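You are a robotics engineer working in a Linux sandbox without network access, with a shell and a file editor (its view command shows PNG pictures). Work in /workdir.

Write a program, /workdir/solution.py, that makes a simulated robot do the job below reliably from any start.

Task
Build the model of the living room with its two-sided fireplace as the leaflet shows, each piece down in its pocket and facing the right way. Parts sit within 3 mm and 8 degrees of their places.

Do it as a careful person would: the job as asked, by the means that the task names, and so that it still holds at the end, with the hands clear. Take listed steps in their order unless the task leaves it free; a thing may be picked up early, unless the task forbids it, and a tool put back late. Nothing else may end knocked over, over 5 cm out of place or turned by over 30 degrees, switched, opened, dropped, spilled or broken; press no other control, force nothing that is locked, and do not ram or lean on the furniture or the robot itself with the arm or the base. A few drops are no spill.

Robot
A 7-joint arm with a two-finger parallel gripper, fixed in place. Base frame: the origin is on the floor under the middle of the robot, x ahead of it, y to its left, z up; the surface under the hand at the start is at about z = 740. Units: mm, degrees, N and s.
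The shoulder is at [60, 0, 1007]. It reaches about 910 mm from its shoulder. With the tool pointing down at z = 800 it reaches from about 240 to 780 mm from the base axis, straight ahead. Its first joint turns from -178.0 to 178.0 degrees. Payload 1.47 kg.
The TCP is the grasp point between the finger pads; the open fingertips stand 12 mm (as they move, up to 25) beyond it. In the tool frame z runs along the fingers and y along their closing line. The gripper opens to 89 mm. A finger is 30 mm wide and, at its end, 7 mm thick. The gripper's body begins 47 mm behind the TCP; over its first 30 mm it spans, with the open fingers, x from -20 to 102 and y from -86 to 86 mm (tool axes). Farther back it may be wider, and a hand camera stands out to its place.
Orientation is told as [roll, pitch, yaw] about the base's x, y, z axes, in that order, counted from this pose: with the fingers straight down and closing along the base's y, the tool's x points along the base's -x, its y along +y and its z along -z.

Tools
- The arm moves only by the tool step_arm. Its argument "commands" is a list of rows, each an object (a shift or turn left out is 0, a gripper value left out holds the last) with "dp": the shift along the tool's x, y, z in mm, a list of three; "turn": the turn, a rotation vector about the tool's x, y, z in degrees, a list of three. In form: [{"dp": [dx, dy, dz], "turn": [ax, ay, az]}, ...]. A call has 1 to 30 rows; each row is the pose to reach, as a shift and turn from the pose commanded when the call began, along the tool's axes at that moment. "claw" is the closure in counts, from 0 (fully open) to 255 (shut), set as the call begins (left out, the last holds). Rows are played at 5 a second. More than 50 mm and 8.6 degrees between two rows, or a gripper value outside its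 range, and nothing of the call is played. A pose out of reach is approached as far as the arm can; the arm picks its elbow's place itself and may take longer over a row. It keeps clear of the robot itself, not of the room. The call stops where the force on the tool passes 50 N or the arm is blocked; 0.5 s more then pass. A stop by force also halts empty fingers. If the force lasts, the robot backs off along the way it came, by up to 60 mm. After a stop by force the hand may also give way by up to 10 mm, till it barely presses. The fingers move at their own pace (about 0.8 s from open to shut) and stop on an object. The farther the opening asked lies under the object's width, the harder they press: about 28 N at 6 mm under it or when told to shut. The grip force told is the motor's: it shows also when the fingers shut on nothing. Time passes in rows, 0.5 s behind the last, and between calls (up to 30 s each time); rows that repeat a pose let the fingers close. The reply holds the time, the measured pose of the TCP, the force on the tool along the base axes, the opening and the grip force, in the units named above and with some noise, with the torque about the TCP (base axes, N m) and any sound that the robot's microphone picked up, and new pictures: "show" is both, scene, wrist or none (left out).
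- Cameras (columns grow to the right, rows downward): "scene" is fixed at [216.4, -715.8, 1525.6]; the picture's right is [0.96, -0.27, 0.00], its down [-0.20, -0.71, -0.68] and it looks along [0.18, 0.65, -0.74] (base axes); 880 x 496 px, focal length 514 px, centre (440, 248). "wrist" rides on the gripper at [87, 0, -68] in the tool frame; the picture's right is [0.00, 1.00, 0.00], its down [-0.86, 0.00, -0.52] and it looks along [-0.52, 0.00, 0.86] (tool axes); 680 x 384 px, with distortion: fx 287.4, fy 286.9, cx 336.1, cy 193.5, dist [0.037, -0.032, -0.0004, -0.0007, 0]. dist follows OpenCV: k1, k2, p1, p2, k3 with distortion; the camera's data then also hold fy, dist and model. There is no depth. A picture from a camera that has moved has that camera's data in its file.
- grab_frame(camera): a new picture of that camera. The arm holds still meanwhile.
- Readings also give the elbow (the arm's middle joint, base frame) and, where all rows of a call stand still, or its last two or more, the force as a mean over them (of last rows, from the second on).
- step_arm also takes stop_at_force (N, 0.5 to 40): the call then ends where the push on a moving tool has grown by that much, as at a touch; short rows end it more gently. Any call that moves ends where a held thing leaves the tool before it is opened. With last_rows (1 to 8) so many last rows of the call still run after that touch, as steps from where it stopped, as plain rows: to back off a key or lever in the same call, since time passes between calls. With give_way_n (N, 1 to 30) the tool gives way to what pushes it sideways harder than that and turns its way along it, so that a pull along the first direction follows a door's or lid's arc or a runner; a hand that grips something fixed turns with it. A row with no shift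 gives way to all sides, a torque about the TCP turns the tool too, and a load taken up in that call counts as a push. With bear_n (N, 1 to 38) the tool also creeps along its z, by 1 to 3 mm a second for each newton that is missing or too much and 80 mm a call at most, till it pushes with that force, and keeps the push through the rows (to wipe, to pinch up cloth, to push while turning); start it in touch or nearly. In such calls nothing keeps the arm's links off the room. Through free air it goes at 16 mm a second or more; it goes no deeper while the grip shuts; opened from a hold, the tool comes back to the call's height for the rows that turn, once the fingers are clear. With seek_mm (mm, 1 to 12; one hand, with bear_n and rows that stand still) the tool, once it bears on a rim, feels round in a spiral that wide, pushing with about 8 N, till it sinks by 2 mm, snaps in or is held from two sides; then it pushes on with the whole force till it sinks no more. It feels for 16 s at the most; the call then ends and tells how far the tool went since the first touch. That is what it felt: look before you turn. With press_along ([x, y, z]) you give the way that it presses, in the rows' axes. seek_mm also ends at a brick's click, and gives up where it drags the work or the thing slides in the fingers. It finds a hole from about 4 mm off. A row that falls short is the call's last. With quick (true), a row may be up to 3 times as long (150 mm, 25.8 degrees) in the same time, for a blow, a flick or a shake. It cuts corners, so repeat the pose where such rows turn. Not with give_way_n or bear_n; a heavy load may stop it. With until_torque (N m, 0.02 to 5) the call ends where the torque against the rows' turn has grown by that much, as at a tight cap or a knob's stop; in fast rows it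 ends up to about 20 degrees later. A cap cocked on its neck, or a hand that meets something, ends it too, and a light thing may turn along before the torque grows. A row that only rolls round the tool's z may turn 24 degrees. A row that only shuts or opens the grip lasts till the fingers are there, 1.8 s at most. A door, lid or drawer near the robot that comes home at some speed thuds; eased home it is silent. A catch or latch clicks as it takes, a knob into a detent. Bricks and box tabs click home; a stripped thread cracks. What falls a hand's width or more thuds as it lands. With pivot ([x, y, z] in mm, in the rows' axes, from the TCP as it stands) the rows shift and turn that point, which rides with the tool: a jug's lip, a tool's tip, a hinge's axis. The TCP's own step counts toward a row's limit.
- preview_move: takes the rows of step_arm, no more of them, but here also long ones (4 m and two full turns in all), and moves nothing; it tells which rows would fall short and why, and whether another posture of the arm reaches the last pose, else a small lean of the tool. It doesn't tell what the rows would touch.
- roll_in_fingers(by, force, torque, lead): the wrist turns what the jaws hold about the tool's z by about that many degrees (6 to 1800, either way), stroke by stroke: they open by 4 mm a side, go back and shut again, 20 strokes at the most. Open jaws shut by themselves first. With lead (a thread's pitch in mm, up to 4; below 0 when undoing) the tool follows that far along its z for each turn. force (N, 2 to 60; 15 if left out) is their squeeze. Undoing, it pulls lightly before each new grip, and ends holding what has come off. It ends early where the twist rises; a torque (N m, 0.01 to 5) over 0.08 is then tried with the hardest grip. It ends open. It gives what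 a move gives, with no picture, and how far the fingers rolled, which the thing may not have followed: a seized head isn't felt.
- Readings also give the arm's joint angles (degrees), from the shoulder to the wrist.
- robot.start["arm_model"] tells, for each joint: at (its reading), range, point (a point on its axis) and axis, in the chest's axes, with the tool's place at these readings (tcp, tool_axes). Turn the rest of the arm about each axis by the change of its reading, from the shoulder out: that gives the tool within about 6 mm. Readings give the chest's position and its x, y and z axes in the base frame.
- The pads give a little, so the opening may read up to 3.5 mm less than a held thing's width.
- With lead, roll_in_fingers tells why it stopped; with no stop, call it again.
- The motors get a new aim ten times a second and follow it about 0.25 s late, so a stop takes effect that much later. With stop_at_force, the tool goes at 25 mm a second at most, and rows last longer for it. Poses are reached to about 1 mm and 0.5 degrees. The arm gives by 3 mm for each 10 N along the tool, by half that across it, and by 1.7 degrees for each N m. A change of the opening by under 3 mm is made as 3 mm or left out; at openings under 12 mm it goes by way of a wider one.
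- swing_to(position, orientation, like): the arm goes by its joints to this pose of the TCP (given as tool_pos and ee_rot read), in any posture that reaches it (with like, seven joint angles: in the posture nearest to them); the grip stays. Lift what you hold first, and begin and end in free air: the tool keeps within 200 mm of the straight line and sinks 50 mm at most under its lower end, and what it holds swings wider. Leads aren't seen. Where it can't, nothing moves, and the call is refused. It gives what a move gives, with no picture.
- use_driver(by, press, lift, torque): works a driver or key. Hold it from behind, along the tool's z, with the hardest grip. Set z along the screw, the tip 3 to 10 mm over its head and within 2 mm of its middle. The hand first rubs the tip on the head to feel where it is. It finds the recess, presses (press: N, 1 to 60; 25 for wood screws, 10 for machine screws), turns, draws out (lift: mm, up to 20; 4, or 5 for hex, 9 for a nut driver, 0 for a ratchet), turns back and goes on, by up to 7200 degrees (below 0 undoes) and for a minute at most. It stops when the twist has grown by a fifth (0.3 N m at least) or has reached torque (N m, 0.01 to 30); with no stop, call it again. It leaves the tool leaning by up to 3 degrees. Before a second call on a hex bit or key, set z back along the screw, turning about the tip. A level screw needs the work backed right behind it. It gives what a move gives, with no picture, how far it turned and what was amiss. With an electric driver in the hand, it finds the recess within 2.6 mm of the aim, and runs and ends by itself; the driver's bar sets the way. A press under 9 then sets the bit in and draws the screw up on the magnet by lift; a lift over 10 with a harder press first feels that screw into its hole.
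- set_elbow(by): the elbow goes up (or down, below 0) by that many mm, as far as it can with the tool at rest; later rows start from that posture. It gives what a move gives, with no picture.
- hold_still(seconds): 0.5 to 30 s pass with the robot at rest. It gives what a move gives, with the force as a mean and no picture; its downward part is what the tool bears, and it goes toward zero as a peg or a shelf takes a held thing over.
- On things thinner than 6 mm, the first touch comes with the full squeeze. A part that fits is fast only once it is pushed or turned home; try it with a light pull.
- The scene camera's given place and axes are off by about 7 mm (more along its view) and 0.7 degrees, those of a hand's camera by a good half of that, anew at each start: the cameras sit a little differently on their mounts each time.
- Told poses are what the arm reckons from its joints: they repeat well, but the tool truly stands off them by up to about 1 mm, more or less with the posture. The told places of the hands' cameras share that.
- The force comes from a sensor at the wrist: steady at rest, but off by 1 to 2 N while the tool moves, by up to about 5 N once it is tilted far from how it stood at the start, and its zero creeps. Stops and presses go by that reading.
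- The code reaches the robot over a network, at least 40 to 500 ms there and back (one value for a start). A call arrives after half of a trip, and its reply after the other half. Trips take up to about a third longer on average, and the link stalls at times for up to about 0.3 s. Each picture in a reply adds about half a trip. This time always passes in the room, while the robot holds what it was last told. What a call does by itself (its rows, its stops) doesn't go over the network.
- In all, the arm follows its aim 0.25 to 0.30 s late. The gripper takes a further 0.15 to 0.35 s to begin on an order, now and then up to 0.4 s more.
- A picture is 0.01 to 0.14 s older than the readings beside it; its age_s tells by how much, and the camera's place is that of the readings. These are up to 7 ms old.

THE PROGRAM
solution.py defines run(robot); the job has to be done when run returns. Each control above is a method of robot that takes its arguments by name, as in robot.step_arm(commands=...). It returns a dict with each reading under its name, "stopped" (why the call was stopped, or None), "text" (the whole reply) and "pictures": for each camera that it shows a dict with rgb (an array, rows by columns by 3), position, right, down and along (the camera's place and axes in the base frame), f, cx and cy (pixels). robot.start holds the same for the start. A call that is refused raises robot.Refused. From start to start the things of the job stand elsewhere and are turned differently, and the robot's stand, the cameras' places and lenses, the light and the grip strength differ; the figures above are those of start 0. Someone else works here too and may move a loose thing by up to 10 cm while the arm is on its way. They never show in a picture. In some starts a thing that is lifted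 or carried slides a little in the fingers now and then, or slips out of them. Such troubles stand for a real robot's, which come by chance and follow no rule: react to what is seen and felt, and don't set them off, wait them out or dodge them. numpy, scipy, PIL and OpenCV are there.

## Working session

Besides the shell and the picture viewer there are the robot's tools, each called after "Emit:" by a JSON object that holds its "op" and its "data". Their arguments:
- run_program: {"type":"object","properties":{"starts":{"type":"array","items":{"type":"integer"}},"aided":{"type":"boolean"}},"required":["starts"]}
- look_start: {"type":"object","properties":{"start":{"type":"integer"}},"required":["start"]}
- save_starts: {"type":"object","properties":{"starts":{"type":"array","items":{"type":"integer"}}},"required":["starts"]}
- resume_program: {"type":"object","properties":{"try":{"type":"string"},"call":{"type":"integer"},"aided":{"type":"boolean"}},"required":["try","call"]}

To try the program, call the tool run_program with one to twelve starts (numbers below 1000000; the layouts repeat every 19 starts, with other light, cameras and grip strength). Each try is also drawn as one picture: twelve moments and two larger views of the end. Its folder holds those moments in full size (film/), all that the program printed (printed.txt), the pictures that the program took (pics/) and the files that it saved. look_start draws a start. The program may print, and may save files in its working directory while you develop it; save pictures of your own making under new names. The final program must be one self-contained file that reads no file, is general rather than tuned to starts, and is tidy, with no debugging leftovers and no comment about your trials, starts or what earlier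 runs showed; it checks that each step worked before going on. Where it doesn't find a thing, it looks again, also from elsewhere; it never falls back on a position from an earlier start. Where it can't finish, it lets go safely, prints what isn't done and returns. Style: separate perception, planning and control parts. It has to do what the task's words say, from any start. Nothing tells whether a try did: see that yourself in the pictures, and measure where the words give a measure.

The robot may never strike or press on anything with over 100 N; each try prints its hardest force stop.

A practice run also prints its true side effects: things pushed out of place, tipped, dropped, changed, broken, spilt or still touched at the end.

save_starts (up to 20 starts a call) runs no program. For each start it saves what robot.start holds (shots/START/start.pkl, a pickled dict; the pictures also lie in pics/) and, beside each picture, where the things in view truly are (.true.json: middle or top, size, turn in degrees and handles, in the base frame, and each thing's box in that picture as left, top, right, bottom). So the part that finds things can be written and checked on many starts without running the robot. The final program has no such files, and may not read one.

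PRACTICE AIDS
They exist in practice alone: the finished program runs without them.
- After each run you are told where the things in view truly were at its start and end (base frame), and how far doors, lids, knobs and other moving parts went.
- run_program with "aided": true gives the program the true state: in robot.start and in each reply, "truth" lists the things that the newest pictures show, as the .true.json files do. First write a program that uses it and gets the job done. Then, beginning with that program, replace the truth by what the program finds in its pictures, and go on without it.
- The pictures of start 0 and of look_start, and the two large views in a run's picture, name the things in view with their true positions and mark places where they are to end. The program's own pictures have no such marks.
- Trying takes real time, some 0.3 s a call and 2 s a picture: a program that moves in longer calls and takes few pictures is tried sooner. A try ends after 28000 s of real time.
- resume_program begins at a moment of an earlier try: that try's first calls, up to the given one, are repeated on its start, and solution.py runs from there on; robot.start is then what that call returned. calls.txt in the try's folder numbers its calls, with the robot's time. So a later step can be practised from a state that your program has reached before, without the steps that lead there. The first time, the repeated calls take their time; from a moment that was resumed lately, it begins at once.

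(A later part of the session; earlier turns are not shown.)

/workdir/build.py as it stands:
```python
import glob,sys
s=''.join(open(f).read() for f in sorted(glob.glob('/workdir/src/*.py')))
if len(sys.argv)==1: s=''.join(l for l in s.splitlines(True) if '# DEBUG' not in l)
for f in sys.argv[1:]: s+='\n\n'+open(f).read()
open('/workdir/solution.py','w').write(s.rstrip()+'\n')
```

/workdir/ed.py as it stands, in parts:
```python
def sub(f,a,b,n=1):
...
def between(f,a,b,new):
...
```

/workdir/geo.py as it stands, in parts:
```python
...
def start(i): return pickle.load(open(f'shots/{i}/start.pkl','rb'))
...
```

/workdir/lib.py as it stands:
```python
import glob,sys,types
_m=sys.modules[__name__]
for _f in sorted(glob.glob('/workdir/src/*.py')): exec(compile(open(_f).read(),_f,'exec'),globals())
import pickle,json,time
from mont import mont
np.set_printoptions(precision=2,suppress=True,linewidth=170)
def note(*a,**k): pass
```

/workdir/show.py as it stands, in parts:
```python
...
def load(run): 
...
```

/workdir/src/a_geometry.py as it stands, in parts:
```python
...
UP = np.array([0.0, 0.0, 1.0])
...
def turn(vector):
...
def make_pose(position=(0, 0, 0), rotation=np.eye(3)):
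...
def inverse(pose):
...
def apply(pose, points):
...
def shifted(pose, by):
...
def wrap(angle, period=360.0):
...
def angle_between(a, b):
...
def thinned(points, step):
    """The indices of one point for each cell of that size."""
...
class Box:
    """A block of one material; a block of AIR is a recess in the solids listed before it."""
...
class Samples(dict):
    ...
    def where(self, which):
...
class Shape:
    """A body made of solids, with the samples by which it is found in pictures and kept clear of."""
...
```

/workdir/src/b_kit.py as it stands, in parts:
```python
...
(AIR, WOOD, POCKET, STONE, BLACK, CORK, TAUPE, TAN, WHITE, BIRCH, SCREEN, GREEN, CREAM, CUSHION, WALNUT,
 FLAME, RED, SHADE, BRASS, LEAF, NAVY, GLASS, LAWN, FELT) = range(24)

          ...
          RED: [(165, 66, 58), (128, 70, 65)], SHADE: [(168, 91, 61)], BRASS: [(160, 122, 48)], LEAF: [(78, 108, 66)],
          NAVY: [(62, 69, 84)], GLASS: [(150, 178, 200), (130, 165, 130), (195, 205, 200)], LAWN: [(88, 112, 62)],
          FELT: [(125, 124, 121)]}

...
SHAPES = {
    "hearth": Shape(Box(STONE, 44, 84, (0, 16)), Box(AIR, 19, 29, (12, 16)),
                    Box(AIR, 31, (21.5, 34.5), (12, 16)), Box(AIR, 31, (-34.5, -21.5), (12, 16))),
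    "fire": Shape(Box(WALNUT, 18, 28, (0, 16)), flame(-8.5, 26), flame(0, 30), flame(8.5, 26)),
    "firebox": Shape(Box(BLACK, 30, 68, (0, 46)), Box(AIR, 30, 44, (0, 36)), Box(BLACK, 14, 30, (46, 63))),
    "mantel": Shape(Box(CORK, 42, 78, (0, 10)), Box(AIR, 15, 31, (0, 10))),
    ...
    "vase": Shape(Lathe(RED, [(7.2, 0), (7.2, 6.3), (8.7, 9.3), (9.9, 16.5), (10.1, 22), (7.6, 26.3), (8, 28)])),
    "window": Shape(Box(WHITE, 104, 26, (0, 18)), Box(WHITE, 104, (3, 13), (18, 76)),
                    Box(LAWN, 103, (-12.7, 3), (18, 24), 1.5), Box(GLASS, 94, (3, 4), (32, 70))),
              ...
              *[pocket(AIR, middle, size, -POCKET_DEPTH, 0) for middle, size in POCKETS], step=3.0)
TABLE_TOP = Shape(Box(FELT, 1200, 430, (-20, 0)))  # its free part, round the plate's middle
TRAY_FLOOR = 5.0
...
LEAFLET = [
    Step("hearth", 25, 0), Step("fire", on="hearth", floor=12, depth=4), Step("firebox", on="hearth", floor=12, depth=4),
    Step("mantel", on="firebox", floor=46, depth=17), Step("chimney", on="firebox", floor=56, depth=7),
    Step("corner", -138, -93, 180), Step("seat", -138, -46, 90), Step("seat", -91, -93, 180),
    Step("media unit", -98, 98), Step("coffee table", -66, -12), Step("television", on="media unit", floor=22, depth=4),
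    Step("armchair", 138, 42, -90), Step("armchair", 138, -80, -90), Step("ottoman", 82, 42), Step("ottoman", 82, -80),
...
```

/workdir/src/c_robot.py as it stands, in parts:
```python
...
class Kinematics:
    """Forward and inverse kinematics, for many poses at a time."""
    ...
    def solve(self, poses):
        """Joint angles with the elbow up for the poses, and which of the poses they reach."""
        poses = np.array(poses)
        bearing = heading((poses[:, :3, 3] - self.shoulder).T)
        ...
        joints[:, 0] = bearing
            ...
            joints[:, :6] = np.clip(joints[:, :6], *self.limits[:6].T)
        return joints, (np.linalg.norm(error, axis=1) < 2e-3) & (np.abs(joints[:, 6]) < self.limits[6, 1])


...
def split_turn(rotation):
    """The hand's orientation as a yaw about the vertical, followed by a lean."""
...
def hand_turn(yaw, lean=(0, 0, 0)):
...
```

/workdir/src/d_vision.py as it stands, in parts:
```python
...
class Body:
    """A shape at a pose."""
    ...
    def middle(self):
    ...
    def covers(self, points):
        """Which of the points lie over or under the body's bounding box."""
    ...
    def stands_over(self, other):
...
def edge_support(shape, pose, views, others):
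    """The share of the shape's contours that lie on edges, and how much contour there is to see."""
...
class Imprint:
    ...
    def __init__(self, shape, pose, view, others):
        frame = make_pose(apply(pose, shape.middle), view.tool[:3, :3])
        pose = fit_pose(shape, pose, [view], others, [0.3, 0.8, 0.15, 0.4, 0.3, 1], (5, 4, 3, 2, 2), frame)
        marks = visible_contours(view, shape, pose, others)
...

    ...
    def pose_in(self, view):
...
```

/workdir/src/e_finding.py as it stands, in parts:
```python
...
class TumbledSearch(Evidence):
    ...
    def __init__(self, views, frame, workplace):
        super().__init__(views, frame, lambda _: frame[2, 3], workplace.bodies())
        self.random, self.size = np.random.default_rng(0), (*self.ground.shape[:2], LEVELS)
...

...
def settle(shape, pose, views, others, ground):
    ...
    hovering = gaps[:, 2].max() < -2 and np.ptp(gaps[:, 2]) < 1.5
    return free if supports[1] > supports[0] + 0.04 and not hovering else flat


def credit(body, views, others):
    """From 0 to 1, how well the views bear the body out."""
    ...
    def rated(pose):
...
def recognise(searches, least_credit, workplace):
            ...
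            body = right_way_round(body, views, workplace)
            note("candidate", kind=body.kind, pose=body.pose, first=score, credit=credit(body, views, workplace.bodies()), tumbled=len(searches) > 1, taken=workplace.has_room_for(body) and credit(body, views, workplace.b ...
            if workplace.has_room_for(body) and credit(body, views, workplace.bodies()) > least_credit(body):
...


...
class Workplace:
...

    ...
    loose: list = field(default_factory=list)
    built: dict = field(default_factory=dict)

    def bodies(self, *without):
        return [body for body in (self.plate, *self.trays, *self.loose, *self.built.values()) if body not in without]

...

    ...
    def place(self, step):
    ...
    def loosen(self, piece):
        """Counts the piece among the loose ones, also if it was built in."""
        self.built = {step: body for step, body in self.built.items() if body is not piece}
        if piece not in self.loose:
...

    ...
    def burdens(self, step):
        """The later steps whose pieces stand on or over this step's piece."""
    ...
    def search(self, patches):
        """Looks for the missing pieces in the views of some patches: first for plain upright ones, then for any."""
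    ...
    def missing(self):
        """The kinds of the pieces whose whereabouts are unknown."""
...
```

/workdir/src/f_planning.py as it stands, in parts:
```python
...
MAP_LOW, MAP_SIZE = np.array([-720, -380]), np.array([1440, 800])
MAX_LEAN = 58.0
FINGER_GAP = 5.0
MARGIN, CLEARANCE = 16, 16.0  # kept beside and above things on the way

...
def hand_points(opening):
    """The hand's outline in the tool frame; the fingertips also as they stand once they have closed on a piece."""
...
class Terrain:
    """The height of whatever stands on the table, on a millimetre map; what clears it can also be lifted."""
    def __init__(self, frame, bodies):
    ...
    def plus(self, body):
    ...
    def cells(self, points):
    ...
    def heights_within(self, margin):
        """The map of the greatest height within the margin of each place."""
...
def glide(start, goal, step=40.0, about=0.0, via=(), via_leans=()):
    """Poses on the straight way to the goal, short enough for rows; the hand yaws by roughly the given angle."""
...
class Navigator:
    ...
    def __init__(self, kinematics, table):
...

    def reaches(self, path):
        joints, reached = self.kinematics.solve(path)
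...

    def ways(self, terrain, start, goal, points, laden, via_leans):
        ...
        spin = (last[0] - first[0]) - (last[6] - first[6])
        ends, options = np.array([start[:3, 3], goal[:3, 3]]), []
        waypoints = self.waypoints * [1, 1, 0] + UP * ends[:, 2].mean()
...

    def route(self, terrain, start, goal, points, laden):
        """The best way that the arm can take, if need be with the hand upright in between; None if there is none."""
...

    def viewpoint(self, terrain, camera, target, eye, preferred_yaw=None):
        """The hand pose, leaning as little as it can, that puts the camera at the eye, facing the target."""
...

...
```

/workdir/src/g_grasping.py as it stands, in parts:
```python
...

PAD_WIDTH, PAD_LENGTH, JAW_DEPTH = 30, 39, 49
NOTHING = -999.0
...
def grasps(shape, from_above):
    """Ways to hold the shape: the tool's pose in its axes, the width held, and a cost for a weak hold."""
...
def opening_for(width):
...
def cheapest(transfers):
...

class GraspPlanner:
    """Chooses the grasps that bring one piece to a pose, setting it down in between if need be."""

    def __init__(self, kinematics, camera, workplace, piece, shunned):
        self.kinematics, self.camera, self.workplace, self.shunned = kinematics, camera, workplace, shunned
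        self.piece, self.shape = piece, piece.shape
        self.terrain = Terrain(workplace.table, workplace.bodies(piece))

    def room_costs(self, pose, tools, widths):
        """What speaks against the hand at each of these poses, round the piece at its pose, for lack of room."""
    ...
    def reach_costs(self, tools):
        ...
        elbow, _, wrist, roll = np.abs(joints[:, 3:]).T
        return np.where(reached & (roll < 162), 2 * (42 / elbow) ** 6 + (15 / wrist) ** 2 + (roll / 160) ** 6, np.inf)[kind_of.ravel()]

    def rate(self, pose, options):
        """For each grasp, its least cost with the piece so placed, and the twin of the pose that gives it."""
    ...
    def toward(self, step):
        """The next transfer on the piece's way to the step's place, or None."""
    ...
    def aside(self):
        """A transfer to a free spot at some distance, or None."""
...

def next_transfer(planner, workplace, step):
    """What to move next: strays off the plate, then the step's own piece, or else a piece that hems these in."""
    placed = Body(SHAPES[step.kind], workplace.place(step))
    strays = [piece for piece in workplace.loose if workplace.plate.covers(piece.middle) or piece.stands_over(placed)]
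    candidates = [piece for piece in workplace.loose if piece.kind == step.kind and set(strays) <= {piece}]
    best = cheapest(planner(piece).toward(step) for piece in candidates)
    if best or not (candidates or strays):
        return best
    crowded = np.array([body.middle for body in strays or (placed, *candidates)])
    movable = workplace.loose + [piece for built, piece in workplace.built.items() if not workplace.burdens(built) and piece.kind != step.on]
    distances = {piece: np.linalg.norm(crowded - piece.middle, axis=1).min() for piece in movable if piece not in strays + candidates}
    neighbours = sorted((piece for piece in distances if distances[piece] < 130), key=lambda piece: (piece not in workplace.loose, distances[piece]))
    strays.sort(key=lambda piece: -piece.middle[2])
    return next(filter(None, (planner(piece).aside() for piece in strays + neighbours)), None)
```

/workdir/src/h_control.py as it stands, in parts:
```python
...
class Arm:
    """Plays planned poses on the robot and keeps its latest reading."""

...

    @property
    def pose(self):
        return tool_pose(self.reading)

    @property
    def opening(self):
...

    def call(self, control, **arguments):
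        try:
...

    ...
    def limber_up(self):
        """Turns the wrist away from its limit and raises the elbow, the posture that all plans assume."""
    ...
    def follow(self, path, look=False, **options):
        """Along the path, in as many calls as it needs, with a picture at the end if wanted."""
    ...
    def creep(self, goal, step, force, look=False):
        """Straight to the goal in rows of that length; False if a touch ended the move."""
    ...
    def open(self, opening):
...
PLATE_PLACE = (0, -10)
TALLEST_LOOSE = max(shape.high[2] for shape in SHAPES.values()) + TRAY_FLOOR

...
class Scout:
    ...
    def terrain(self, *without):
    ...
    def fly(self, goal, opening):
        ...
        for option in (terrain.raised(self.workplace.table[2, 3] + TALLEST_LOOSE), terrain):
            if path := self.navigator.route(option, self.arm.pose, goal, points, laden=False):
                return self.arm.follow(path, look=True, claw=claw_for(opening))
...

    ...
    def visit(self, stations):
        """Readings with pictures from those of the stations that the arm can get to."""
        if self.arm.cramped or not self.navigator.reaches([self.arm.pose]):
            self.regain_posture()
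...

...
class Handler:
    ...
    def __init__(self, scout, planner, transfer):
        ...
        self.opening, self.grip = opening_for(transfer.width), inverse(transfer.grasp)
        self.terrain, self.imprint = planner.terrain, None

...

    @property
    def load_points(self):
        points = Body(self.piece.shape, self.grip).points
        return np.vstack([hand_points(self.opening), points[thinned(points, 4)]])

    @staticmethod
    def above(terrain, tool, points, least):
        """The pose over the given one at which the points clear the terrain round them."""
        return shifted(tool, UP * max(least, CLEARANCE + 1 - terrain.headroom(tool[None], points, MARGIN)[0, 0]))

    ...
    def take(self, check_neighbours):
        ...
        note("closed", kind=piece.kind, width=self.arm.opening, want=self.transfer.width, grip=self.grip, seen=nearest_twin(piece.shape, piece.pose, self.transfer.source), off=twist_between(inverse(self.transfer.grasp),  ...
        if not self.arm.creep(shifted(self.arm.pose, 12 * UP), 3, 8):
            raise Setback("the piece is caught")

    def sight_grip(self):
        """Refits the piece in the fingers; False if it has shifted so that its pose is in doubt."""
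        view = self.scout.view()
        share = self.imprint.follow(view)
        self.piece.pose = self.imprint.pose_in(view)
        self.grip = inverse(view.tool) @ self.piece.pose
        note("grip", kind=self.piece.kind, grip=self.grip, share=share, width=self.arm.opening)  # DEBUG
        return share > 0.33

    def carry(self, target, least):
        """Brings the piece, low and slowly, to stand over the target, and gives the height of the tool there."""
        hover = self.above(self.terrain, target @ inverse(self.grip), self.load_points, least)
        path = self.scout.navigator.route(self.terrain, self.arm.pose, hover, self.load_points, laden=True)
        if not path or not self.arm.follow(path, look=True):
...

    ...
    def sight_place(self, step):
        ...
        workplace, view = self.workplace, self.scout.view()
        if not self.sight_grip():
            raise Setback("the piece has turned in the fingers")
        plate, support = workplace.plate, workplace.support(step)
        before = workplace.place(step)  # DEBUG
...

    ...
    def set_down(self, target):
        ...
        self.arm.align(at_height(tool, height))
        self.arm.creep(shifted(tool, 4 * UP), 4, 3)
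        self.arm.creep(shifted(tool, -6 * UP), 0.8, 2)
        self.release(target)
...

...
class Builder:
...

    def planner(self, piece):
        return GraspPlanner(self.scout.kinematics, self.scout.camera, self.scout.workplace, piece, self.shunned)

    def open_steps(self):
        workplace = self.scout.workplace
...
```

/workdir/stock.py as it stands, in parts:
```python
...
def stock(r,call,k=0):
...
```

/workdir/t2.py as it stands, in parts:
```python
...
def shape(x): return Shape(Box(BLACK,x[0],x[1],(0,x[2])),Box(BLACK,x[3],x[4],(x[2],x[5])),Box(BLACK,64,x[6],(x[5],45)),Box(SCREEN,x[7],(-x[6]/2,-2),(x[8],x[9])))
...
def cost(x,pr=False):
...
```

View /workdir/v/a.png

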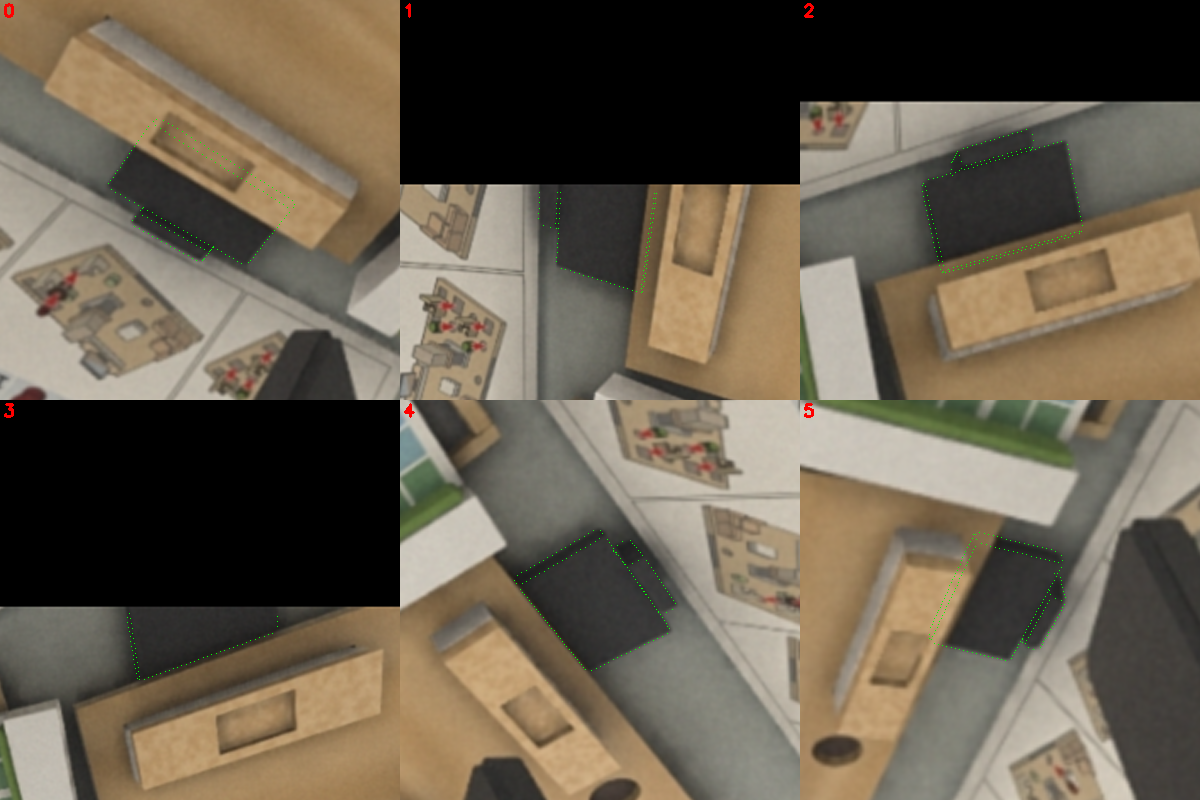

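```bash
cd /workdir && export OMP_NUM_THREADS=1 OPENBLAS_NUM_THREADS=1; cat > s36.py <<'E'
from stock import *
d,LOG,CALLS,st=load('018_start36')
W,V,frame,LOG=stock('018_start36',324)
C=[e for e in LOG if e['what']=='candidate' and e['call']==324 and e['taken']]
W.built={s:b for s,b in W.built.items() if b.kind!='television'}
W.loose=[b for b in W.loose if b.kind=='lamp']+[Body(SHAPES[e['kind']],e['pose'],e['kind']) for e in C if e['kind']!='window']
tv=W.loose[-1];win=Body(SHAPES['window'],pickle.load(open('o1/win.pkl','rb')),'window')
K=Kinematics(st);cam=inverse(V[0].tool)@V[0].pose
planner=lambda p:GraspPlanner(K,cam,W,p,[])
E
cat > t.py <<'E'
from s36 import *
P=planner(tv);o=grasps(tv.shape,False);print(o.count,o.cost.min())
r=P.rate(tv.pose,o);ok=np.isfinite(r.cost);print(ok.sum(),o.cost[ok],r.cost[ok])
tools=tv.pose@o.pose;lean=angle_between(tools[:,:3,2],-UP)
for i in np.flatnonzero(lean<12):
    t=tools[i];pts=hand_points(opening_for(o.width[i]));pl=apply(t,pts);h=pl[:,2]-P.terrain.plus(tv).heights_within(2)[P.terrain.cells(pl)]
    print((inverse(W.table)@t)[:3,3].round(1),round(split_turn(t[:3,:3])[0]),o.width[i],o.cost[i].round(1),h.min().round(1),pts[h.argmin()].round())
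E
python3 t.py | head -60
```

```text
13694 1.5720957379914564
0 [] []
[-104.4  170.4   22.9] 4 64.0 10.3 -30.5 [-16. -44.  20.]
[-104.4  170.4   22.9] -176 64.0 10.3 -84.2 [110.  17. -62.]
[-104.4  170.1   25.3] 4 64.0 10.6 -28.0 [-16. -44.  20.]
[-104.4  170.1   25.3] -176 64.0 10.6 -81.7 [110.  17. -62.]
[-104.4  164.5   22.1] 4 64.0 7.2 -20.7 [-16. -44.  20.]
[-104.4  164.5   22.1] -176 64.0 7.2 -74.4 [110.  17. -62.]
[-104.4  164.1   24.6] 4 64.0 7.5 -18.2 [-16. -44.  20.]
[-104.4  164.1   24.6] -176 64.0 7.5 -71.9 [110.  17. -62.]
[-104.4  163.8   27.1] 4 64.0 10.2 -15.7 [-16. -44.  20.]
[-104.4  163.8   27.1] -176 64.0 10.2 -69.5 [110. -17. -62.]
[-104.4  162.7   36.6] 4 32.0 11.8 -8.7 [-16. -28.  25.]
[-104.4  162.7   36.6] -176 32.0 11.8 -56.4 [110.  17. -62.]
[-104.5  158.5   21.4] 4 64.0 5.2 -10.9 [-16. -44.  20.]
[-104.5  158.5   21.4] -176 64.0 5.2 -64.7 [110.  17. -62.]
[-104.5  158.2   23.9] 4 64.0 5.5 -8.4 [-16. -44.  20.]
[-104.5  158.2   23.9] -176 64.0 5.5 -62.2 [110.  17. -62.]
[-104.5  157.9   26.4] 4 64.0 8.2 -6.0 [-16. -44.  20.]
[-104.5  157.9   26.4] -176 64.0 8.2 -59.7 [110.   0. -62.]
[-104.5  152.5   20.7] 4 64.0 3.9 -2.9 [-16.  37.  20.]
[-104.5  152.5   20.7] -176 64.0 3.9 -54.9 [110.  17. -62.]
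[-104.5  152.2   23.1] 4 64.0 4.2 1.0 [ 16. -44.  20.]
[-104.5  152.2   23.1] -176 64.0 4.2 -52.4 [110.  17. -62.]
[-104.5  151.9   25.6] 4 64.0 6.8 3.5 [ 16. -44.  20.]
[-104.5  151.9   25.6] -176 64.0 6.8 -49.9 [110.  17. -62.]
[-104.5  146.6   19.9] 4 64.0 3.2 -2.2 [ 16. -44.  20.]
[-104.5  146.6   19.9] -176 64.0 3.2 -45.1 [110.  17. -62.]
[-104.5  146.3   22.4] 4 64.0 3.5 0.3 [ 16. -44.  20.]
[-104.5  146.3   22.4] -176 64.0 3.5 -42.6 [110.  17. -62.]
[-104.5  146.    24.9] 4 64.0 6.1 2.8 [ 16. -44.  20.]
[-104.5  146.    24.9] -176 64.0 6.1 -40.2 [110.  17. -62.]
[-104.5  140.6   19.2] 4 64.0 3.8 -17.0 [16. 44. 15.]
[-104.5  140.6   19.2] -176 64.0 3.8 -35.4 [110.  17. -62.]
[-104.5  140.3   21.7] 4 64.0 4.1 -20.1 [ 16. -37.  20.]
[-104.5  140.3   21.7] -176 64.0 4.1 -32.9 [110.  17. -62.]
[-104.5  140.    24.2] 4 64.0 6.7 -17.6 [16. 44. 20.]
[-104.5  140.    24.2] -176 64.0 6.7 -30.4 [110.  17. -62.]
[-104.5  134.7   18.5] 4 64.0 4.5 -23.3 [16. 44. 20.]
[-104.5  134.7   18.5] -176 64.0 4.5 -25.6 [110.  17. -62.]
[-104.5  134.4   21. ] 4 64.0 4.8 -20.8 [16. 44. 20.]
[-104.5  134.4   21. ] -176 64.0 4.8 -23.1 [110.  17. -62.]
[-104.5  134.1   23.4] 4 64.0 7.4 -18.3 [16. 44. 20.]
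[-104.5  134.1   23.4] -176 64.0 7.4 -20.6 [110.  17. -62.]
[-104.5  128.7   17.7] 4 64.0 5.7 -24.0 [16. 44. 20.]
[-104.5  128.7   17.7] -176 64.0 5.7 -24.0 [-16. -44.  20.]
[-104.5  128.4   20.2] 4 64.0 5.9 -25.8 [ 16. -37.   3.]
[-104.5  128.4   20.2] -176 64.0 5.9 -25.8 [-16.  37.   3.]
[-104.5  128.1   22.7] 4 64.0 8.6 -23.3 [16. 44.  3.]
[-104.5  128.1   22.7] -176 64.0 8.6 -23.3 [-16. -44.   3.]
[-104.5  122.8   17. ] 4 64.0 7.5 -45.8 [16. 44. 20.]
[-104.5  122.8   17. ] -176 64.0 7.5 -45.8 [-16. -44.  20.]
[-104.5  122.5   19.5] 4 64.0 7.8 -43.3 [16. 44. 20.]
[-104.5  122.5   19.5] -176 64.0 7.8 -43.3 [-16. -44.  20.]
[-104.5  122.2   22. ] 4 64.0 10.5 -40.8 [16. 44. 20.]
[-104.5  122.2   22. ] -176 64.0 10.5 -40.8 [-16. -44.  20.]
[-104.4  173.8   15.4] 4 64.0 10.5 -44.7 [-58.  43. -80.]
[-104.4  173.8   15.4] -176 64.0 10.5 -153.8 [110.  17. -62.]
[-104.4  174.2   17.9] 4 64.0 10.4 -42.2 [-58. -53. -80.]
[-104.4  174.2   17.9] -176 64.0 10.4 -153.0 [110.  17. -62.]Exception ignored on flushing sys.stdout:
BrokenPipeError: [Errno 32] Broken pipe
```

```bash
cd /workdir && export OMP_NUM_THREADS=1 OPENBLAS_NUM_THREADS=1; cp -r src src_v2; cat > t.py <<'E'
from show import *
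d,LOG,CALLS,st=load('018_start36')
print(st['arm_model']['range'])
import re
rows=[]
for n,kw,r in CALLS:
    m=re.search(r"tool's z of: (\[.*\])",r['text'])
    if m: a=eval(m.group(1));j=r['joint angles'];rows.append((j[6],j[6]+a[0],j[6]+a[1],j[2],j[5],np.hypot(*r['tool_pos'][:2])))
rows=np.array(rows);print(np.percentile(rows,[0,1,5,50,95,99,100],axis=0))
print(rows[np.argsort(-np.abs(rows[:,0]))[:10]])
print([k for k in CALLS[100][2]])
E
python3 t.py
```

```text
[[-175.0, 175.0], [-116.0, 118.0], [-175.0, 175.0], [-3.0, 181.0], [-175.0, 175.0], [-95.0, 178.0], [-175.0, 175.0]]
[[-160.3   157.4  -236.2   -52.3    22.    344.44]
 [-116.2   167.97 -226.83  -35.8    26.3   357.24]
 [ -98.7   170.73 -217.87  -30.88   29.3   417.52]
 [  -7.7   183.8  -183.3     6.     39.6   512.21]
 [  82.16  218.8  -168.23   26.7    59.46  619.73]
 [ 143.62  227.3  -167.4    39.57   76.2   766.3 ]
 [ 157.3   244.5  -166.1    60.9    89.7   775.74]]
[[-160.3   199.7  -170.3    10.1    53.1   459.73]
 [-159.1   180.9  -169.1    -2.1    63.5   587.3 ]
 [ 157.3   177.3  -172.7     3.4    49.8   494.  ]
 [-155.1   204.9  -175.1    -7.7    83.3   507.87]
 [ 153.1   223.1  -186.9    18.4    49.2   437.7 ]
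 [ 151.9   171.9  -178.1    10.1    76.1   501.44]
 [ 151.9   171.9  -178.1    10.1    76.1   501.44]
 [ 151.2   181.2  -178.8    10.4    75.7   500.86]
 [-151.    209.   -171.     12.2    56.8   450.98]
 [ 151.    181.   -179.     10.3    76.8   501.39]]
['stopped', 'text', 'time_s', 'tool_pos', 'ee_rot', 'force', 'mean force', 'ft_torque', 'gripper_width', 'grip_force', 'joint angles', 'elbow', "joints allow a turn about the tool's z of", 'chest position', 'chest axes', 'pictures', 'wall']
```

```bash
cd /workdir && cat > dev/rolltest.py <<'E'
def note(*a,**k): pass
def run(robot):
    arm=Arm(robot);arm.limber_up();K=Kinematics(robot.start)
    for x,z in ((620,900),(480,900)):
      for sign in (1,-1):
        arm.follow(glide(arm.pose,make_pose((x,0,z),hand_turn(180)),about=arm.reading['joint angles'][6]))
        arm.call(robot.set_elbow,by=150)
        ok=arm.follow(glide(arm.pose,make_pose((x,0,z),hand_turn(180+sign*160)),about=sign*160))
        for a in (170,180,190,200):
            ok=arm.follow(glide(arm.pose,make_pose((x,0,z),hand_turn(180+sign*a))))
            print(x,sign*a,ok,np.round(arm.reading['joint angles']).astype(int),round(wrap(split_turn(arm.pose[:3,:3])[0]-180-sign*a),1))
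            if not ok: break
E
python3 build.py dev/rolltest.py
```

```text
(no output)
```

Emit:
{"op": "run_program", "data": {"starts": [36]}}

```text
start 36: the program ran to its end; ended at 75 s after 33 calls; force stops 0; side effects: none; picture: runs/019_start36/film.png
truly, at the start (base frame, mm): model hearth middle [487.0, 172.0, 753.0], turned 6.0 degrees; model log fire middle [380.0, 207.0, 760.0], turned 173.0 degrees; model firebox middle [537.0, -310.0, 774.0], turned 4.0 degrees; model mantel middle [418.0, -352.0, 750.0], turned 178.0 degrees; model chimney middle [602.0, -480.0, 768.0], turned 7.0 degrees; model sofa corner middle [320.0, 286.0, 766.0], turned -83.0 degrees; model sofa seat middle [317.0, 179.0, 766.0], turned -158.0 degrees; model sofa seat middle [407.0, 143.0, 766.0], turned -90.0 degrees; model coffee table middle [480.0, 287.0, 757.0], turned 0.0 degrees; model media unit middle [557.0, 271.0, 758.0], turned -84.0 degrees; model television middle [524.0, -427.0, 767.0], turned -145.0 degrees; model ottoman middle [326.0, 115.0, 758.0], turned -20.0 degrees; model ottoman middle [351.0, -376.0, 758.0], turned -152.0 degrees; model armchair middle [419.0, 293.0, 771.0], turned 33.0 degrees; model armchair middle [387.0, -482.0, 771.0], turned -26.0 degrees; model pedestal table middle [400.0, -564.0, 760.0], turned 4.0 degrees
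truly, at the end (base frame, mm): model hearth middle [487.0, 172.0, 753.0], turned 6.0 degrees; model log fire middle [380.0, 207.0, 760.0], turned 173.0 degrees; model firebox middle [537.0, -310.0, 774.0], turned 4.0 degrees; model mantel middle [418.0, -352.0, 750.0], turned 178.0 degrees; model chimney middle [602.0, -480.0, 768.0], turned 7.0 degrees; model sofa corner middle [320.0, 286.0, 766.0], turned -83.0 degrees; model sofa seat middle [317.0, 179.0, 766.0], turned -158.0 degrees; model sofa seat middle [407.0, 143.0, 766.0], turned -90.0 degrees; model coffee table middle [480.0, 287.0, 757.0], turned 0.0 degrees; model media unit middle [557.0, 271.0, 758.0], turned -84.0 degrees; model television middle [524.0, -427.0, 767.0], turned -145.0 degrees; model ottoman middle [326.0, 115.0, 758.0], turned -20.0 degrees; model ottoman middle [351.0, -376.0, 758.0], turned -152.0 degrees; model armchair middle [419.0, 293.0, 771.0], turned 33.0 degrees; model armchair middle [387.0, -482.0, 771.0], turned -26.0 degrees; model pedestal table middle [400.0, -564.0, 760.0], turned 4.0 degrees
620 170 True [ -38   27   45  100  -22   61 -156] 0.2
620 180 True [ -39   28   46  101  -23   61 -165] -0.2
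620 190 True [ -40   29   48  100  -24   62 -174] 0.1
620 200 True [ -53   39   66   99  -39   68 -175] 0.0
620 -170 True [ 15  22 -17 101   7  58 165] 0.2
620 -180 True [ 16  22 -19 101   8  58 175] -0.1
620 -190 True [ 38  28 -45 100  22  61 175] 0.0
620 -200 True [ 52  39 -66  99  38  68 176] -0.1
480 170 True [  82  -23  -78  132  -27   56 -149] 0.1
480 180 True [  83  -25  -78  132  -30   57 -157] -0.2
480 190 True [  84  -28  -78  132  -33   58 -165] 0.2
480 200 True [  88  -37  -80  131  -41   64 -169] 0.1
480 -170 True [ 40  -6 -40 134  -5  51 174] -0.3
480 -180 True [-44  -6  43 134   6  51 176] -0.1
480 -190 True [-75 -15  72 133  19  53 175] 0.3
480 -200 True [-84 -28  79 132  32  58 176] -0.2
```

```bash
cd /workdir && export OMP_NUM_THREADS=1 OPENBLAS_NUM_THREADS=1; cat > t.py <<'E'
from ed import *
# window
between('b_kit.py','    "window": Shape(','    "lamp"','''    "window": Shape(Box(WHITE, 104, 26, (0, 24)), Box(WHITE, 104, (3, 13), (24, 76)), Box(LAWN, 98.5, (-12.5, 3), (24, 26.5), 1.5),
                    *[Box(GLASS, (x - 14, x + 14), (3, 4), (26.5, 70)) for x in (-32.6, 0, 32.6)]),
''')
sub('b_kit.py','''NAVY: [(62, 69, 84)], GLASS: [(150, 178, 200), (130, 165, 130), (195, 205, 200)], LAWN: [(88, 112, 62)],
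          FELT: [(125, 124, 121)]}''','''GLASS: [(150, 178, 200), (125, 152, 153), (115, 150, 108), (205, 208, 202)], NAVY: [(62, 69, 84)],
          LAWN: [(88, 112, 62)], FELT: [(125, 124, 121)], LAMINATE: [(171, 172, 161)]}''')
sub('b_kit.py','LAWN, FELT) = range(24)','LAWN, FELT, LAMINATE) = range(25)')
sub('b_kit.py','TABLE_TOP = Shape(Box(FELT, 1200, 430, (-20, 0)))','TABLE_TOP = Shape(Box(LAMINATE, 1200, 430, (-20, 0)), step=4.0)')
sub('g_grasping.py','= 30, 39, 49','= 30, 39, 45')
# wrist roll
sub('c_robot.py','return joints, (np.linalg.norm(error, axis=1) < 2e-3) & (np.abs(joints[:, 6]) < self.limits[6, 1])','return joints, np.linalg.norm(error, axis=1) < 2e-3')
sub('f_planning.py','MAX_LEAN = 58.0\n','MAX_LEAN = 58.0\nMAX_ROLL = 190.0  # of the last joint, with what the elbow adds by swinging aside\n')
between('f_planning.py','    def reaches(self, path):','        ends, options','''    def reaches(self, path, roll):
        """Whether the arm can follow the path when its last joint starts from that angle."""
        joints, reached = self.kinematics.solve(path)
        joints[:, 6] = np.unwrap(np.r_[roll, joints[:, 6]], period=360)[1:]
        return reached.all() and np.all(np.abs(joints[:, 6]) < MAX_ROLL) and np.all(np.abs(np.diff(joints, axis=0)) < 35)

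    def ways(self, terrain, start, goal, spin, points, laden, via_leans):
        """Ways that clear the terrain, straight or by a waypoint: low, short and, if laden, far from the edge first."""
''')
between('f_planning.py','    def route(self','    def viewpoint','''    def route(self, terrain, start, roll, goal, points, laden):
        """The best way that the arm can take, if need be with the hand upright in between; None if there is none."""
        first, last = self.kinematics.solve([start, goal])[0]
        spin = (last[0] - first[0]) - (last[6] - roll - wrap(first[6] - roll))
        for via_leans in ([], [0 * UP]):
            for way in self.ways(terrain, start, goal, spin, points, laden, via_leans):
                path = [pose for a, b in itertools.pairwise([start, *way, goal]) for pose in glide(a, b, 26 if laden else 42)]
                if self.reaches(path, roll):
                    return path
        return None

''')
sub('g_grasping.py','''        return np.where(reached & (roll < 162), 2 * (42 / elbow) ** 6 + (15 / wrist) ** 2 + (roll / 160) ** 6, np.inf)[kind_of.ravel()]''','''        costs = 2 * (42 / elbow) ** 6 + (15 / wrist) ** 2 + (roll / 160) ** 6 + 8 * (roll > 162)
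        return np.where(reached, costs, np.inf)[kind_of.ravel()]''')
sub('h_control.py','''    def call(self, control''','''    @property
    def roll(self):
        return self.reading["joint angles"][6]

    def call(self, control''')
sub('h_control.py','route(option, self.arm.pose, goal','route(option, self.arm.pose, self.arm.roll, goal')
sub('h_control.py','reaches([self.arm.pose])','reaches([self.arm.pose], self.arm.roll)')
sub('h_control.py','route(self.terrain, self.arm.pose, hover','route(self.terrain, self.arm.pose, self.arm.roll, hover')
# wedged pieces
sub('g_grasping.py','def __init__(self, kinematics, camera, workplace, piece, shunned):','def __init__(self, kinematics, camera, workplace, shunned, piece, ignored):')
sub('g_grasping.py','Terrain(workplace.table, workplace.bodies(piece))','Terrain(workplace.table, workplace.bodies(piece, *ignored))')
between('g_grasping.py','def next_transfer',None,'''def next_transfer(planner, workplace, step):
    """What to move next: strays off the plate, then the step's own piece, or else a piece that hems these in."""
    placed = Body(SHAPES[step.kind], workplace.place(step))
    strays = [piece for piece in sorted(workplace.loose, key=lambda piece: -piece.middle[2])
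              if piece is workplace.hemmed_in or workplace.plate.covers(piece.middle) or piece.stands_over(placed)]
    candidates = [piece for piece in workplace.loose if piece.kind == step.kind and set(strays) <= {piece}]

    def useful(ignored):
        return (cheapest(planner(piece, ignored).toward(step) for piece in candidates)
                or first_of(planner(piece, ignored).aside() for piece in strays))

    best = useful([])
    if best or not (candidates or strays):
        return best
    crowded = np.array([body.middle for body in strays or (placed, *candidates)])
    movable = workplace.loose + [piece for built, piece in workplace.built.items() if not workplace.burdens(built)]
    distances = {piece: np.linalg.norm(crowded - piece.middle, axis=1).min() for piece in movable if piece not in strays + candidates}
    neighbours = sorted((piece for piece in distances if distances[piece] < 150),
                        key=lambda piece: (piece not in workplace.loose, distances[piece]))
    for count in range(1, len(neighbours) + 1):
        if freed := useful(neighbours[:count]):
            workplace.hemmed_in = freed.piece
            return first_of(planner(piece).aside() for piece in reversed(neighbours[:count]))
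    return None


''')
sub('g_grasping.py','''class GraspPlanner:''','''def first_of(transfers):
    return next(filter(None, transfers), None)


class GraspPlanner:''')
sub('e_finding.py','''    built: dict = field(default_factory=dict)
''','''    built: dict = field(default_factory=dict)
    hemmed_in: Body = None  # the loose piece that others are being cleared away from
''')
sub('e_finding.py','''        """Counts the piece among the loose ones, also if it was built in."""
''','''        """Counts the piece among the loose and free ones, also if it was built or hemmed in."""
        self.hemmed_in = None if piece is self.hemmed_in else self.hemmed_in
''')
between('h_control.py','    def planner(self, piece):','    def open_steps','''    def planner(self, piece, ignored=()):
        return GraspPlanner(self.scout.kinematics, self.scout.camera, self.scout.workplace, self.shunned, piece, ignored)

''')
# askew
sub('h_control.py','self.terrain, self.imprint = planner.terrain, None','self.terrain, self.imprint, self.askew = planner.terrain, None, False')
between('h_control.py','    def load_points(self):','    @staticmethod','''    def load_points(self):
        """The outline of the hand and the piece; if that has turned in the fingers, all the room that it may take."""
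        points = Body(self.piece.shape, self.grip).points
        if self.askew:
            points = np.vstack([(points + slide * UP) @ turn([0, swing, 0]) for slide in (0, 20) for swing in range(-90, 91, 10)])
        return np.vstack([hand_points(self.opening), points[thinned(points, 4)]])

''')
between('h_control.py','    def sight_grip(self):','    def carry(self','''    def sight_grip(self):
        """Refits the piece in the fingers, or notes that it has shifted too far for that."""
        view = self.scout.view()
        share = self.imprint.follow(view)
        self.askew |= share < 0.33
        if not self.askew:
            self.grip = inverse(view.tool) @ self.imprint.pose_in(view)
        self.piece.pose = view.tool @ self.grip
        note("grip", kind=self.piece.kind, grip=self.grip, share=share, width=self.arm.opening)  # DEBUG

''')
sub('h_control.py','''        if not self.sight_grip():
''','''        self.sight_grip()
        if self.askew:
''')
sub('h_control.py','''        self.arm.creep(shifted(tool, 4 * UP), 4, 3)
        self.arm.creep(shifted(tool, -6 * UP), 0.8, 2)''','''        self.arm.creep(shifted(tool, 4 * UP), 1.5 if self.askew else 4, 3)
        self.arm.creep(shifted(tool, -6 * UP), 0.8, 2)''')
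sub('h_control.py','''                self.arm.creep(shifted(self.arm.pose, 12 * UP), 3, 8)
                spot''','''                self.arm.creep(self.above(self.terrain, self.arm.pose, self.load_points, 12), 3, 8, look=True)
                self.sight_grip()
                spot''')
sub('h_control.py','TALLEST_LOOSE = max(shape.high[2] for shape in SHAPES.values()) + TRAY_FLOOR','TALLEST_LOOSE = max((shape.high - shape.low).max() for shape in SHAPES.values()) + TRAY_FLOOR')
# small
sub('d_vision.py','[0.3, 0.8, 0.15, 0.4, 0.3, 1]','[0.3, 0.8, 0.15, 1.2, 0.3, 1]')
sub('e_finding.py','supports[0] + 0.04 and not hovering','supports[0] + 0.06 and not hovering')
sub('e_finding.py','lambda _: frame[2, 3], workplace.bodies())','lambda _: frame[2, 3], (workplace.top, *workplace.bodies()))')
sub('e_finding.py','tumbled=len(searches) > 1,','tumbled=len(searches) > 1, support=edge_support(body.shape, body.pose, views, workplace.bodies())[0],')
E
python3 t.py; sed -i 's/planner=lambda p:GraspPlanner(K,cam,W,p,\[\])/planner=lambda p,ig=():GraspPlanner(K,cam,W,[],p,ig)/' s36.py
cat > t.py <<'E'
from s36 import *
import lib
step=[s for s in LEAFLET if s.kind=='television'][0]
t=time.time();T=next_transfer(planner,W,step);print(T and (T.piece.kind,T.cost,T.total,T.width,(inverse(W.table)@T.target).round(1)),W.hemmed_in and W.hemmed_in.kind,time.time()-t)
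W.loose=W.loose[:1]
def nt(what,**e):
    if what=='candidate': print(e['kind'],'T' if e['tumbled'] else 'U',e['taken'],round(e['first'],2),round(e['credit'],2),round(e['support'],2),apply(inverse(W.table),Body(SHAPES[e['kind']],e['pose']).middle).round(),round(angle_between(e['pose'][:3,2],UP)))
lib.note=nt
print(apply(inverse(W.table),win.middle),credit(win,V,W.bodies()))
W.search([(V,frame)]);print(W.missing(),time.time()-t)
E
python3 t.py
```

```text
None None 81.54189324378967
[-219.82   83.05   22.54] 0.7415322586899864
window T True 0.75 0.75 0.91 [-220.   83.   22.] 96
plant T True 0.68 0.68 0.75 [-297.  117.   18.] 87
television T True 0.56 0.71 0.81 [-104.  148.    6.] 97
[] 97.44164848327637
```

```bash
cd /workdir && export OMP_NUM_THREADS=1 OPENBLAS_NUM_THREADS=1; cat > t.py <<'E'
from s36 import *
P=planner(tv);o=grasps(tv.shape,False);print(o.count,o.cost.min())
t=time.time();r=P.rate(tv.pose,o);ok=np.isfinite(r.cost);print(ok.sum(),o.cost[ok],r.cost[ok],time.time()-t)
tools=tv.pose@o.pose;lean=angle_between(tools[:,:3,2],-UP);u=np.flatnonzero(lean<63)
rc=P.room_costs(tv.pose,tools[u],o.width[u]);u=u[np.isfinite(rc)];print(len(u))
j,re=K.solve(tools[u])
for i,jj,x in zip(u,j,re): print(lean[i].round(),o.width[i],o.cost[i].round(1),tools[i][:3,3].round(),jj.round(),x)
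E
python3 t.py | head -60
```

```text
12824 1.6007993548232917
3 [6.85 6.11 6.97] [15.83 14.07 11.63] 0.3726942539215088
9
37.0 64.0 8.7 [619.  15. 767.] [   8.   30.    0.  113.  120.    8. -148.] False
37.0 64.0 10.0 [612.  14. 768.] [   7.   29.    0.  115.  120.    8. -151.] False
22.0 64.0 8.9 [618.  15. 767.] [  2.  27.   0. 128.   8.   8. 171.] False
22.0 64.0 8.9 [618.  15. 767.] [  2.  27.   0. 128.   7.   8.  -8.] False
22.0 64.0 11.4 [611.  14. 767.] [  3.  26.   0. 129.   9.   8. 170.] False
22.0 64.0 11.4 [611.  14. 767.] [  2.  26.   0. 130.   8.   8.  -9.] False
7.0 64.0 6.8 [617.  15. 765.] [  1.  30.   0. 115.   1.  28. 177.] True
7.0 64.0 6.1 [611.  14. 764.] [  1.  29.   0. 117.   1.  28. 177.] True
8.0 64.0 7.0 [616.  15. 766.] [  2.  37.   0.  98.  -0.  53. 178.] True
```

```bash
cd /workdir && export OMP_NUM_THREADS=1 OPENBLAS_NUM_THREADS=1; cat plan_test.py | head -30; cat > t.py <<'E'
from s36 import *
step=[s for s in LEAFLET if s.kind=='television'][0]
P=planner(tv);o=grasps(tv.shape,False);o=o.where(o.cost<o.cost.min()+6)
stops=P.stops(tv.shape.rests,P.terrain);print(len(stops),[r[2,:3].round(2) for r in tv.shape.rests])
start,goal,*rated=[P.rate(p,o) for p in (tv.pose,W.place(step),*stops)]
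for s,r in zip(stops,rated): print((inverse(W.table)@s)[:3,3].round(),s[2,:3].round(1),np.isfinite(r.cost).sum(),(o.cost+start.cost+r.cost).min().round(1),(o.cost+goal.cost+r.cost).min().round(1),min((o.cost+q.cost+r.cost).min() for q in rated[:8]).round(1))
E
python3 t.py | head -60
```

```text
from data import *
import geo,sys
R=found()
def world(i):
    st=geo.start(i);kin=Kinematics(st);v=View(st);cam=inverse(v.tool)@v.told
    m,p=CAL[i];table=flat_pose(*p[:2,3],p[2,3]-20,heading(p[:3,0]))
    return kin,cam,Workplace(table,Body(PLATE,p,'plate'),[Body(TRAY,q,'tray') for q in R[i][1]],[Body(SHAPES[k],q,k) for k,q in R[i][0]])
if __name__=='__main__':
  for i in map(int,sys.argv[1:]):
    kin,cam,W=world(i);N=Navigator(kin,W.table)
    t=time.time();out=[];hs=[]
    for step in LEAFLET:
        for hop in range(6):
            tr=next_transfer(lambda b:GraspPlanner(kin,cam,W,b,[]),W,step)
            if not tr: out.append(step.kind+' NONE');break
            b=tr.piece;tool=tr.source@tr.grasp
            T=Terrain(W.table,W.bodies(b));pts=np.vstack([hand_points(opening_for(tr.width)),Body(b.shape,inverse(tr.grasp)).points])
            path=N.route(T,shifted(tool,12*UP),Handler.above(T,tr.target@tr.grasp,pts,25),pts,20)
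            hs.append(int(max((q@inverse(tr.grasp))[2,3] for q in path)-740) if path else 'NOROUTE')
            if tr.total>8.5 or hop or not tr.step: out.append(f"{b.kind}:{tr.total:.1f}/{tr.cost:.1f} w{tr.width:.0f} lean{angle_between(tool[:3,2],-UP):.0f} J4 {kin.solve([tool])[0][0,3]:.0f}")
            b.pose=tr.target
            if tr.step: W.loose.remove(b);W.built[step]=b;break
    print(i,round(time.time()-t),'; '.join(out),hs,flush=True)
48 [array([0., 0., 1.]), array([ 0.  ,  0.99, -0.12]), array([-1.,  0.,  0.]), array([ 0.  , -0.99, -0.12]), array([1., 0., 0.]), array([ 0.,  0., -1.])]
[-360.  -36.    5.] [0. 0. 1.] 1881 inf 2.1 2.0
[-360.  -36.    5.] [0. 0. 1.] 2142 inf 2.1 2.0
[-360.  -36.    5.] [0. 0. 1.] 1884 inf 2.1 2.0
[-360.  -36.    5.] [0. 0. 1.] 2158 inf 2.1 2.1
[-512.  -44.    0.] [0. 0. 1.] 2311 inf 2.0 2.0
[-512.  -44.    0.] [0. 0. 1.] 2356 inf 2.0 2.0
[-512.  -44.    0.] [0. 0. 1.] 2326 inf 2.0 2.0
[-512.  -44.    0.] [0. 0. 1.] 2340 inf 2.0 2.0
[-380.  -47.   14.] [ 0.   1.  -0.1] 20 19.4 inf inf
[-349.  -56.   14.] [ 0.   1.  -0.1] 18 19.9 inf inf
[-340.  -25.   14.] [ 0.   1.  -0.1] 20 19.4 inf inf
[-371.  -16.   14.] [ 0.   1.  -0.1] 20 29.1 inf inf
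[-513.  -66.    9.] [ 0.   1.  -0.1] 20 19.4 inf inf
[-490.  -45.    9.] [ 0.   1.  -0.1] 20 19.4 inf inf
[-511.  -22.    9.] [ 0.   1.  -0.1] 20 19.7 inf inf
[-534.  -43.    9.] [ 0.   1.  -0.1] 20 19.8 inf inf
[-349.  -56.   37.] [-1.  0.  0.] 1810 inf 6.6 6.6
[-340.  -25.   37.] [-1.  0.  0.] 2020 inf 6.5 6.6
[-371.  -16.   37.] [-1.  0.  0.] 1741 inf inf inf
[-380.  -47.   37.] [-1.  0.  0.] 2005 inf 6.5 6.6
[-490.  -45.   32.] [-1.  0.  0.] 2110 inf 7.1 7.1
[-511.  -22.   32.] [-1.  0.  0.] 2172 inf 6.6 6.5
[-534.  -43.   32.] [-1.  0.  0.] 2162 inf 6.7 6.7
[-513.  -66.   32.] [-1.  0.  0.] 2133 inf 6.7 6.7
[-340.  -25.   14.] [ 0.  -1.  -0.1] 18 inf inf inf
[-371.  -16.   14.] [ 0.  -1.  -0.1] 18 inf inf inf
[-380.  -47.   14.] [ 0.  -1.  -0.1] 18 inf inf inf
[-349.  -56.   14.] [ 0.  -1.  -0.1] 16 inf inf inf
[-511.  -22.    9.] [ 0.  -1.  -0.1] 18 inf inf inf
[-534.  -43.    9.] [ 0.  -1.  -0.1] 18 inf inf inf
[-513.  -66.    9.] [ 0.  -1.  -0.1] 18 inf inf inf
[-490.  -45.    9.] [ 0.  -1.  -0.1] 18 inf inf inf
[-371.  -16.   37.] [1. 0. 0.] 1765 inf inf inf
[-380.  -47.   37.] [1. 0. 0.] 2027 inf 6.6 6.6
[-349.  -56.   37.] [1. 0. 0.] 1810 inf 6.6 6.6
[-340.  -25.   37.] [1. 0. 0.] 2022 inf 6.6 6.6
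[-534.  -43.   32.] [1. 0. 0.] 2173 inf 6.7 6.6
[-513.  -66.   32.] [1. 0. 0.] 2162 inf 6.7 6.7
[-490.  -45.   32.] [1. 0. 0.] 2125 inf 7.0 7.0
[-511.  -22.   32.] [1. 0. 0.] 2176 inf 6.6 6.5
[-360.  -36.   50.] [ 0.  0. -1.] 1390 inf inf inf
[-360.  -36.   50.] [ 0.  0. -1.] 1552 inf inf inf
[-360.  -36.   50.] [ 0.  0. -1.] 1408 inf inf inf
[-360.  -36.   50.] [ 0.  0. -1.] 1568 inf inf inf
[-512.  -44.   45.] [ 0.  0. -1.] 1740 inf inf inf
[-512.  -44.   45.] [ 0.  0. -1.] 1735 inf inf inf
[-512.  -44.   45.] [ 0.  0. -1.] 1740 inf inf inf
[-512.  -44.   45.] [ 0.  0. -1.] 1750 inf inf inf
```

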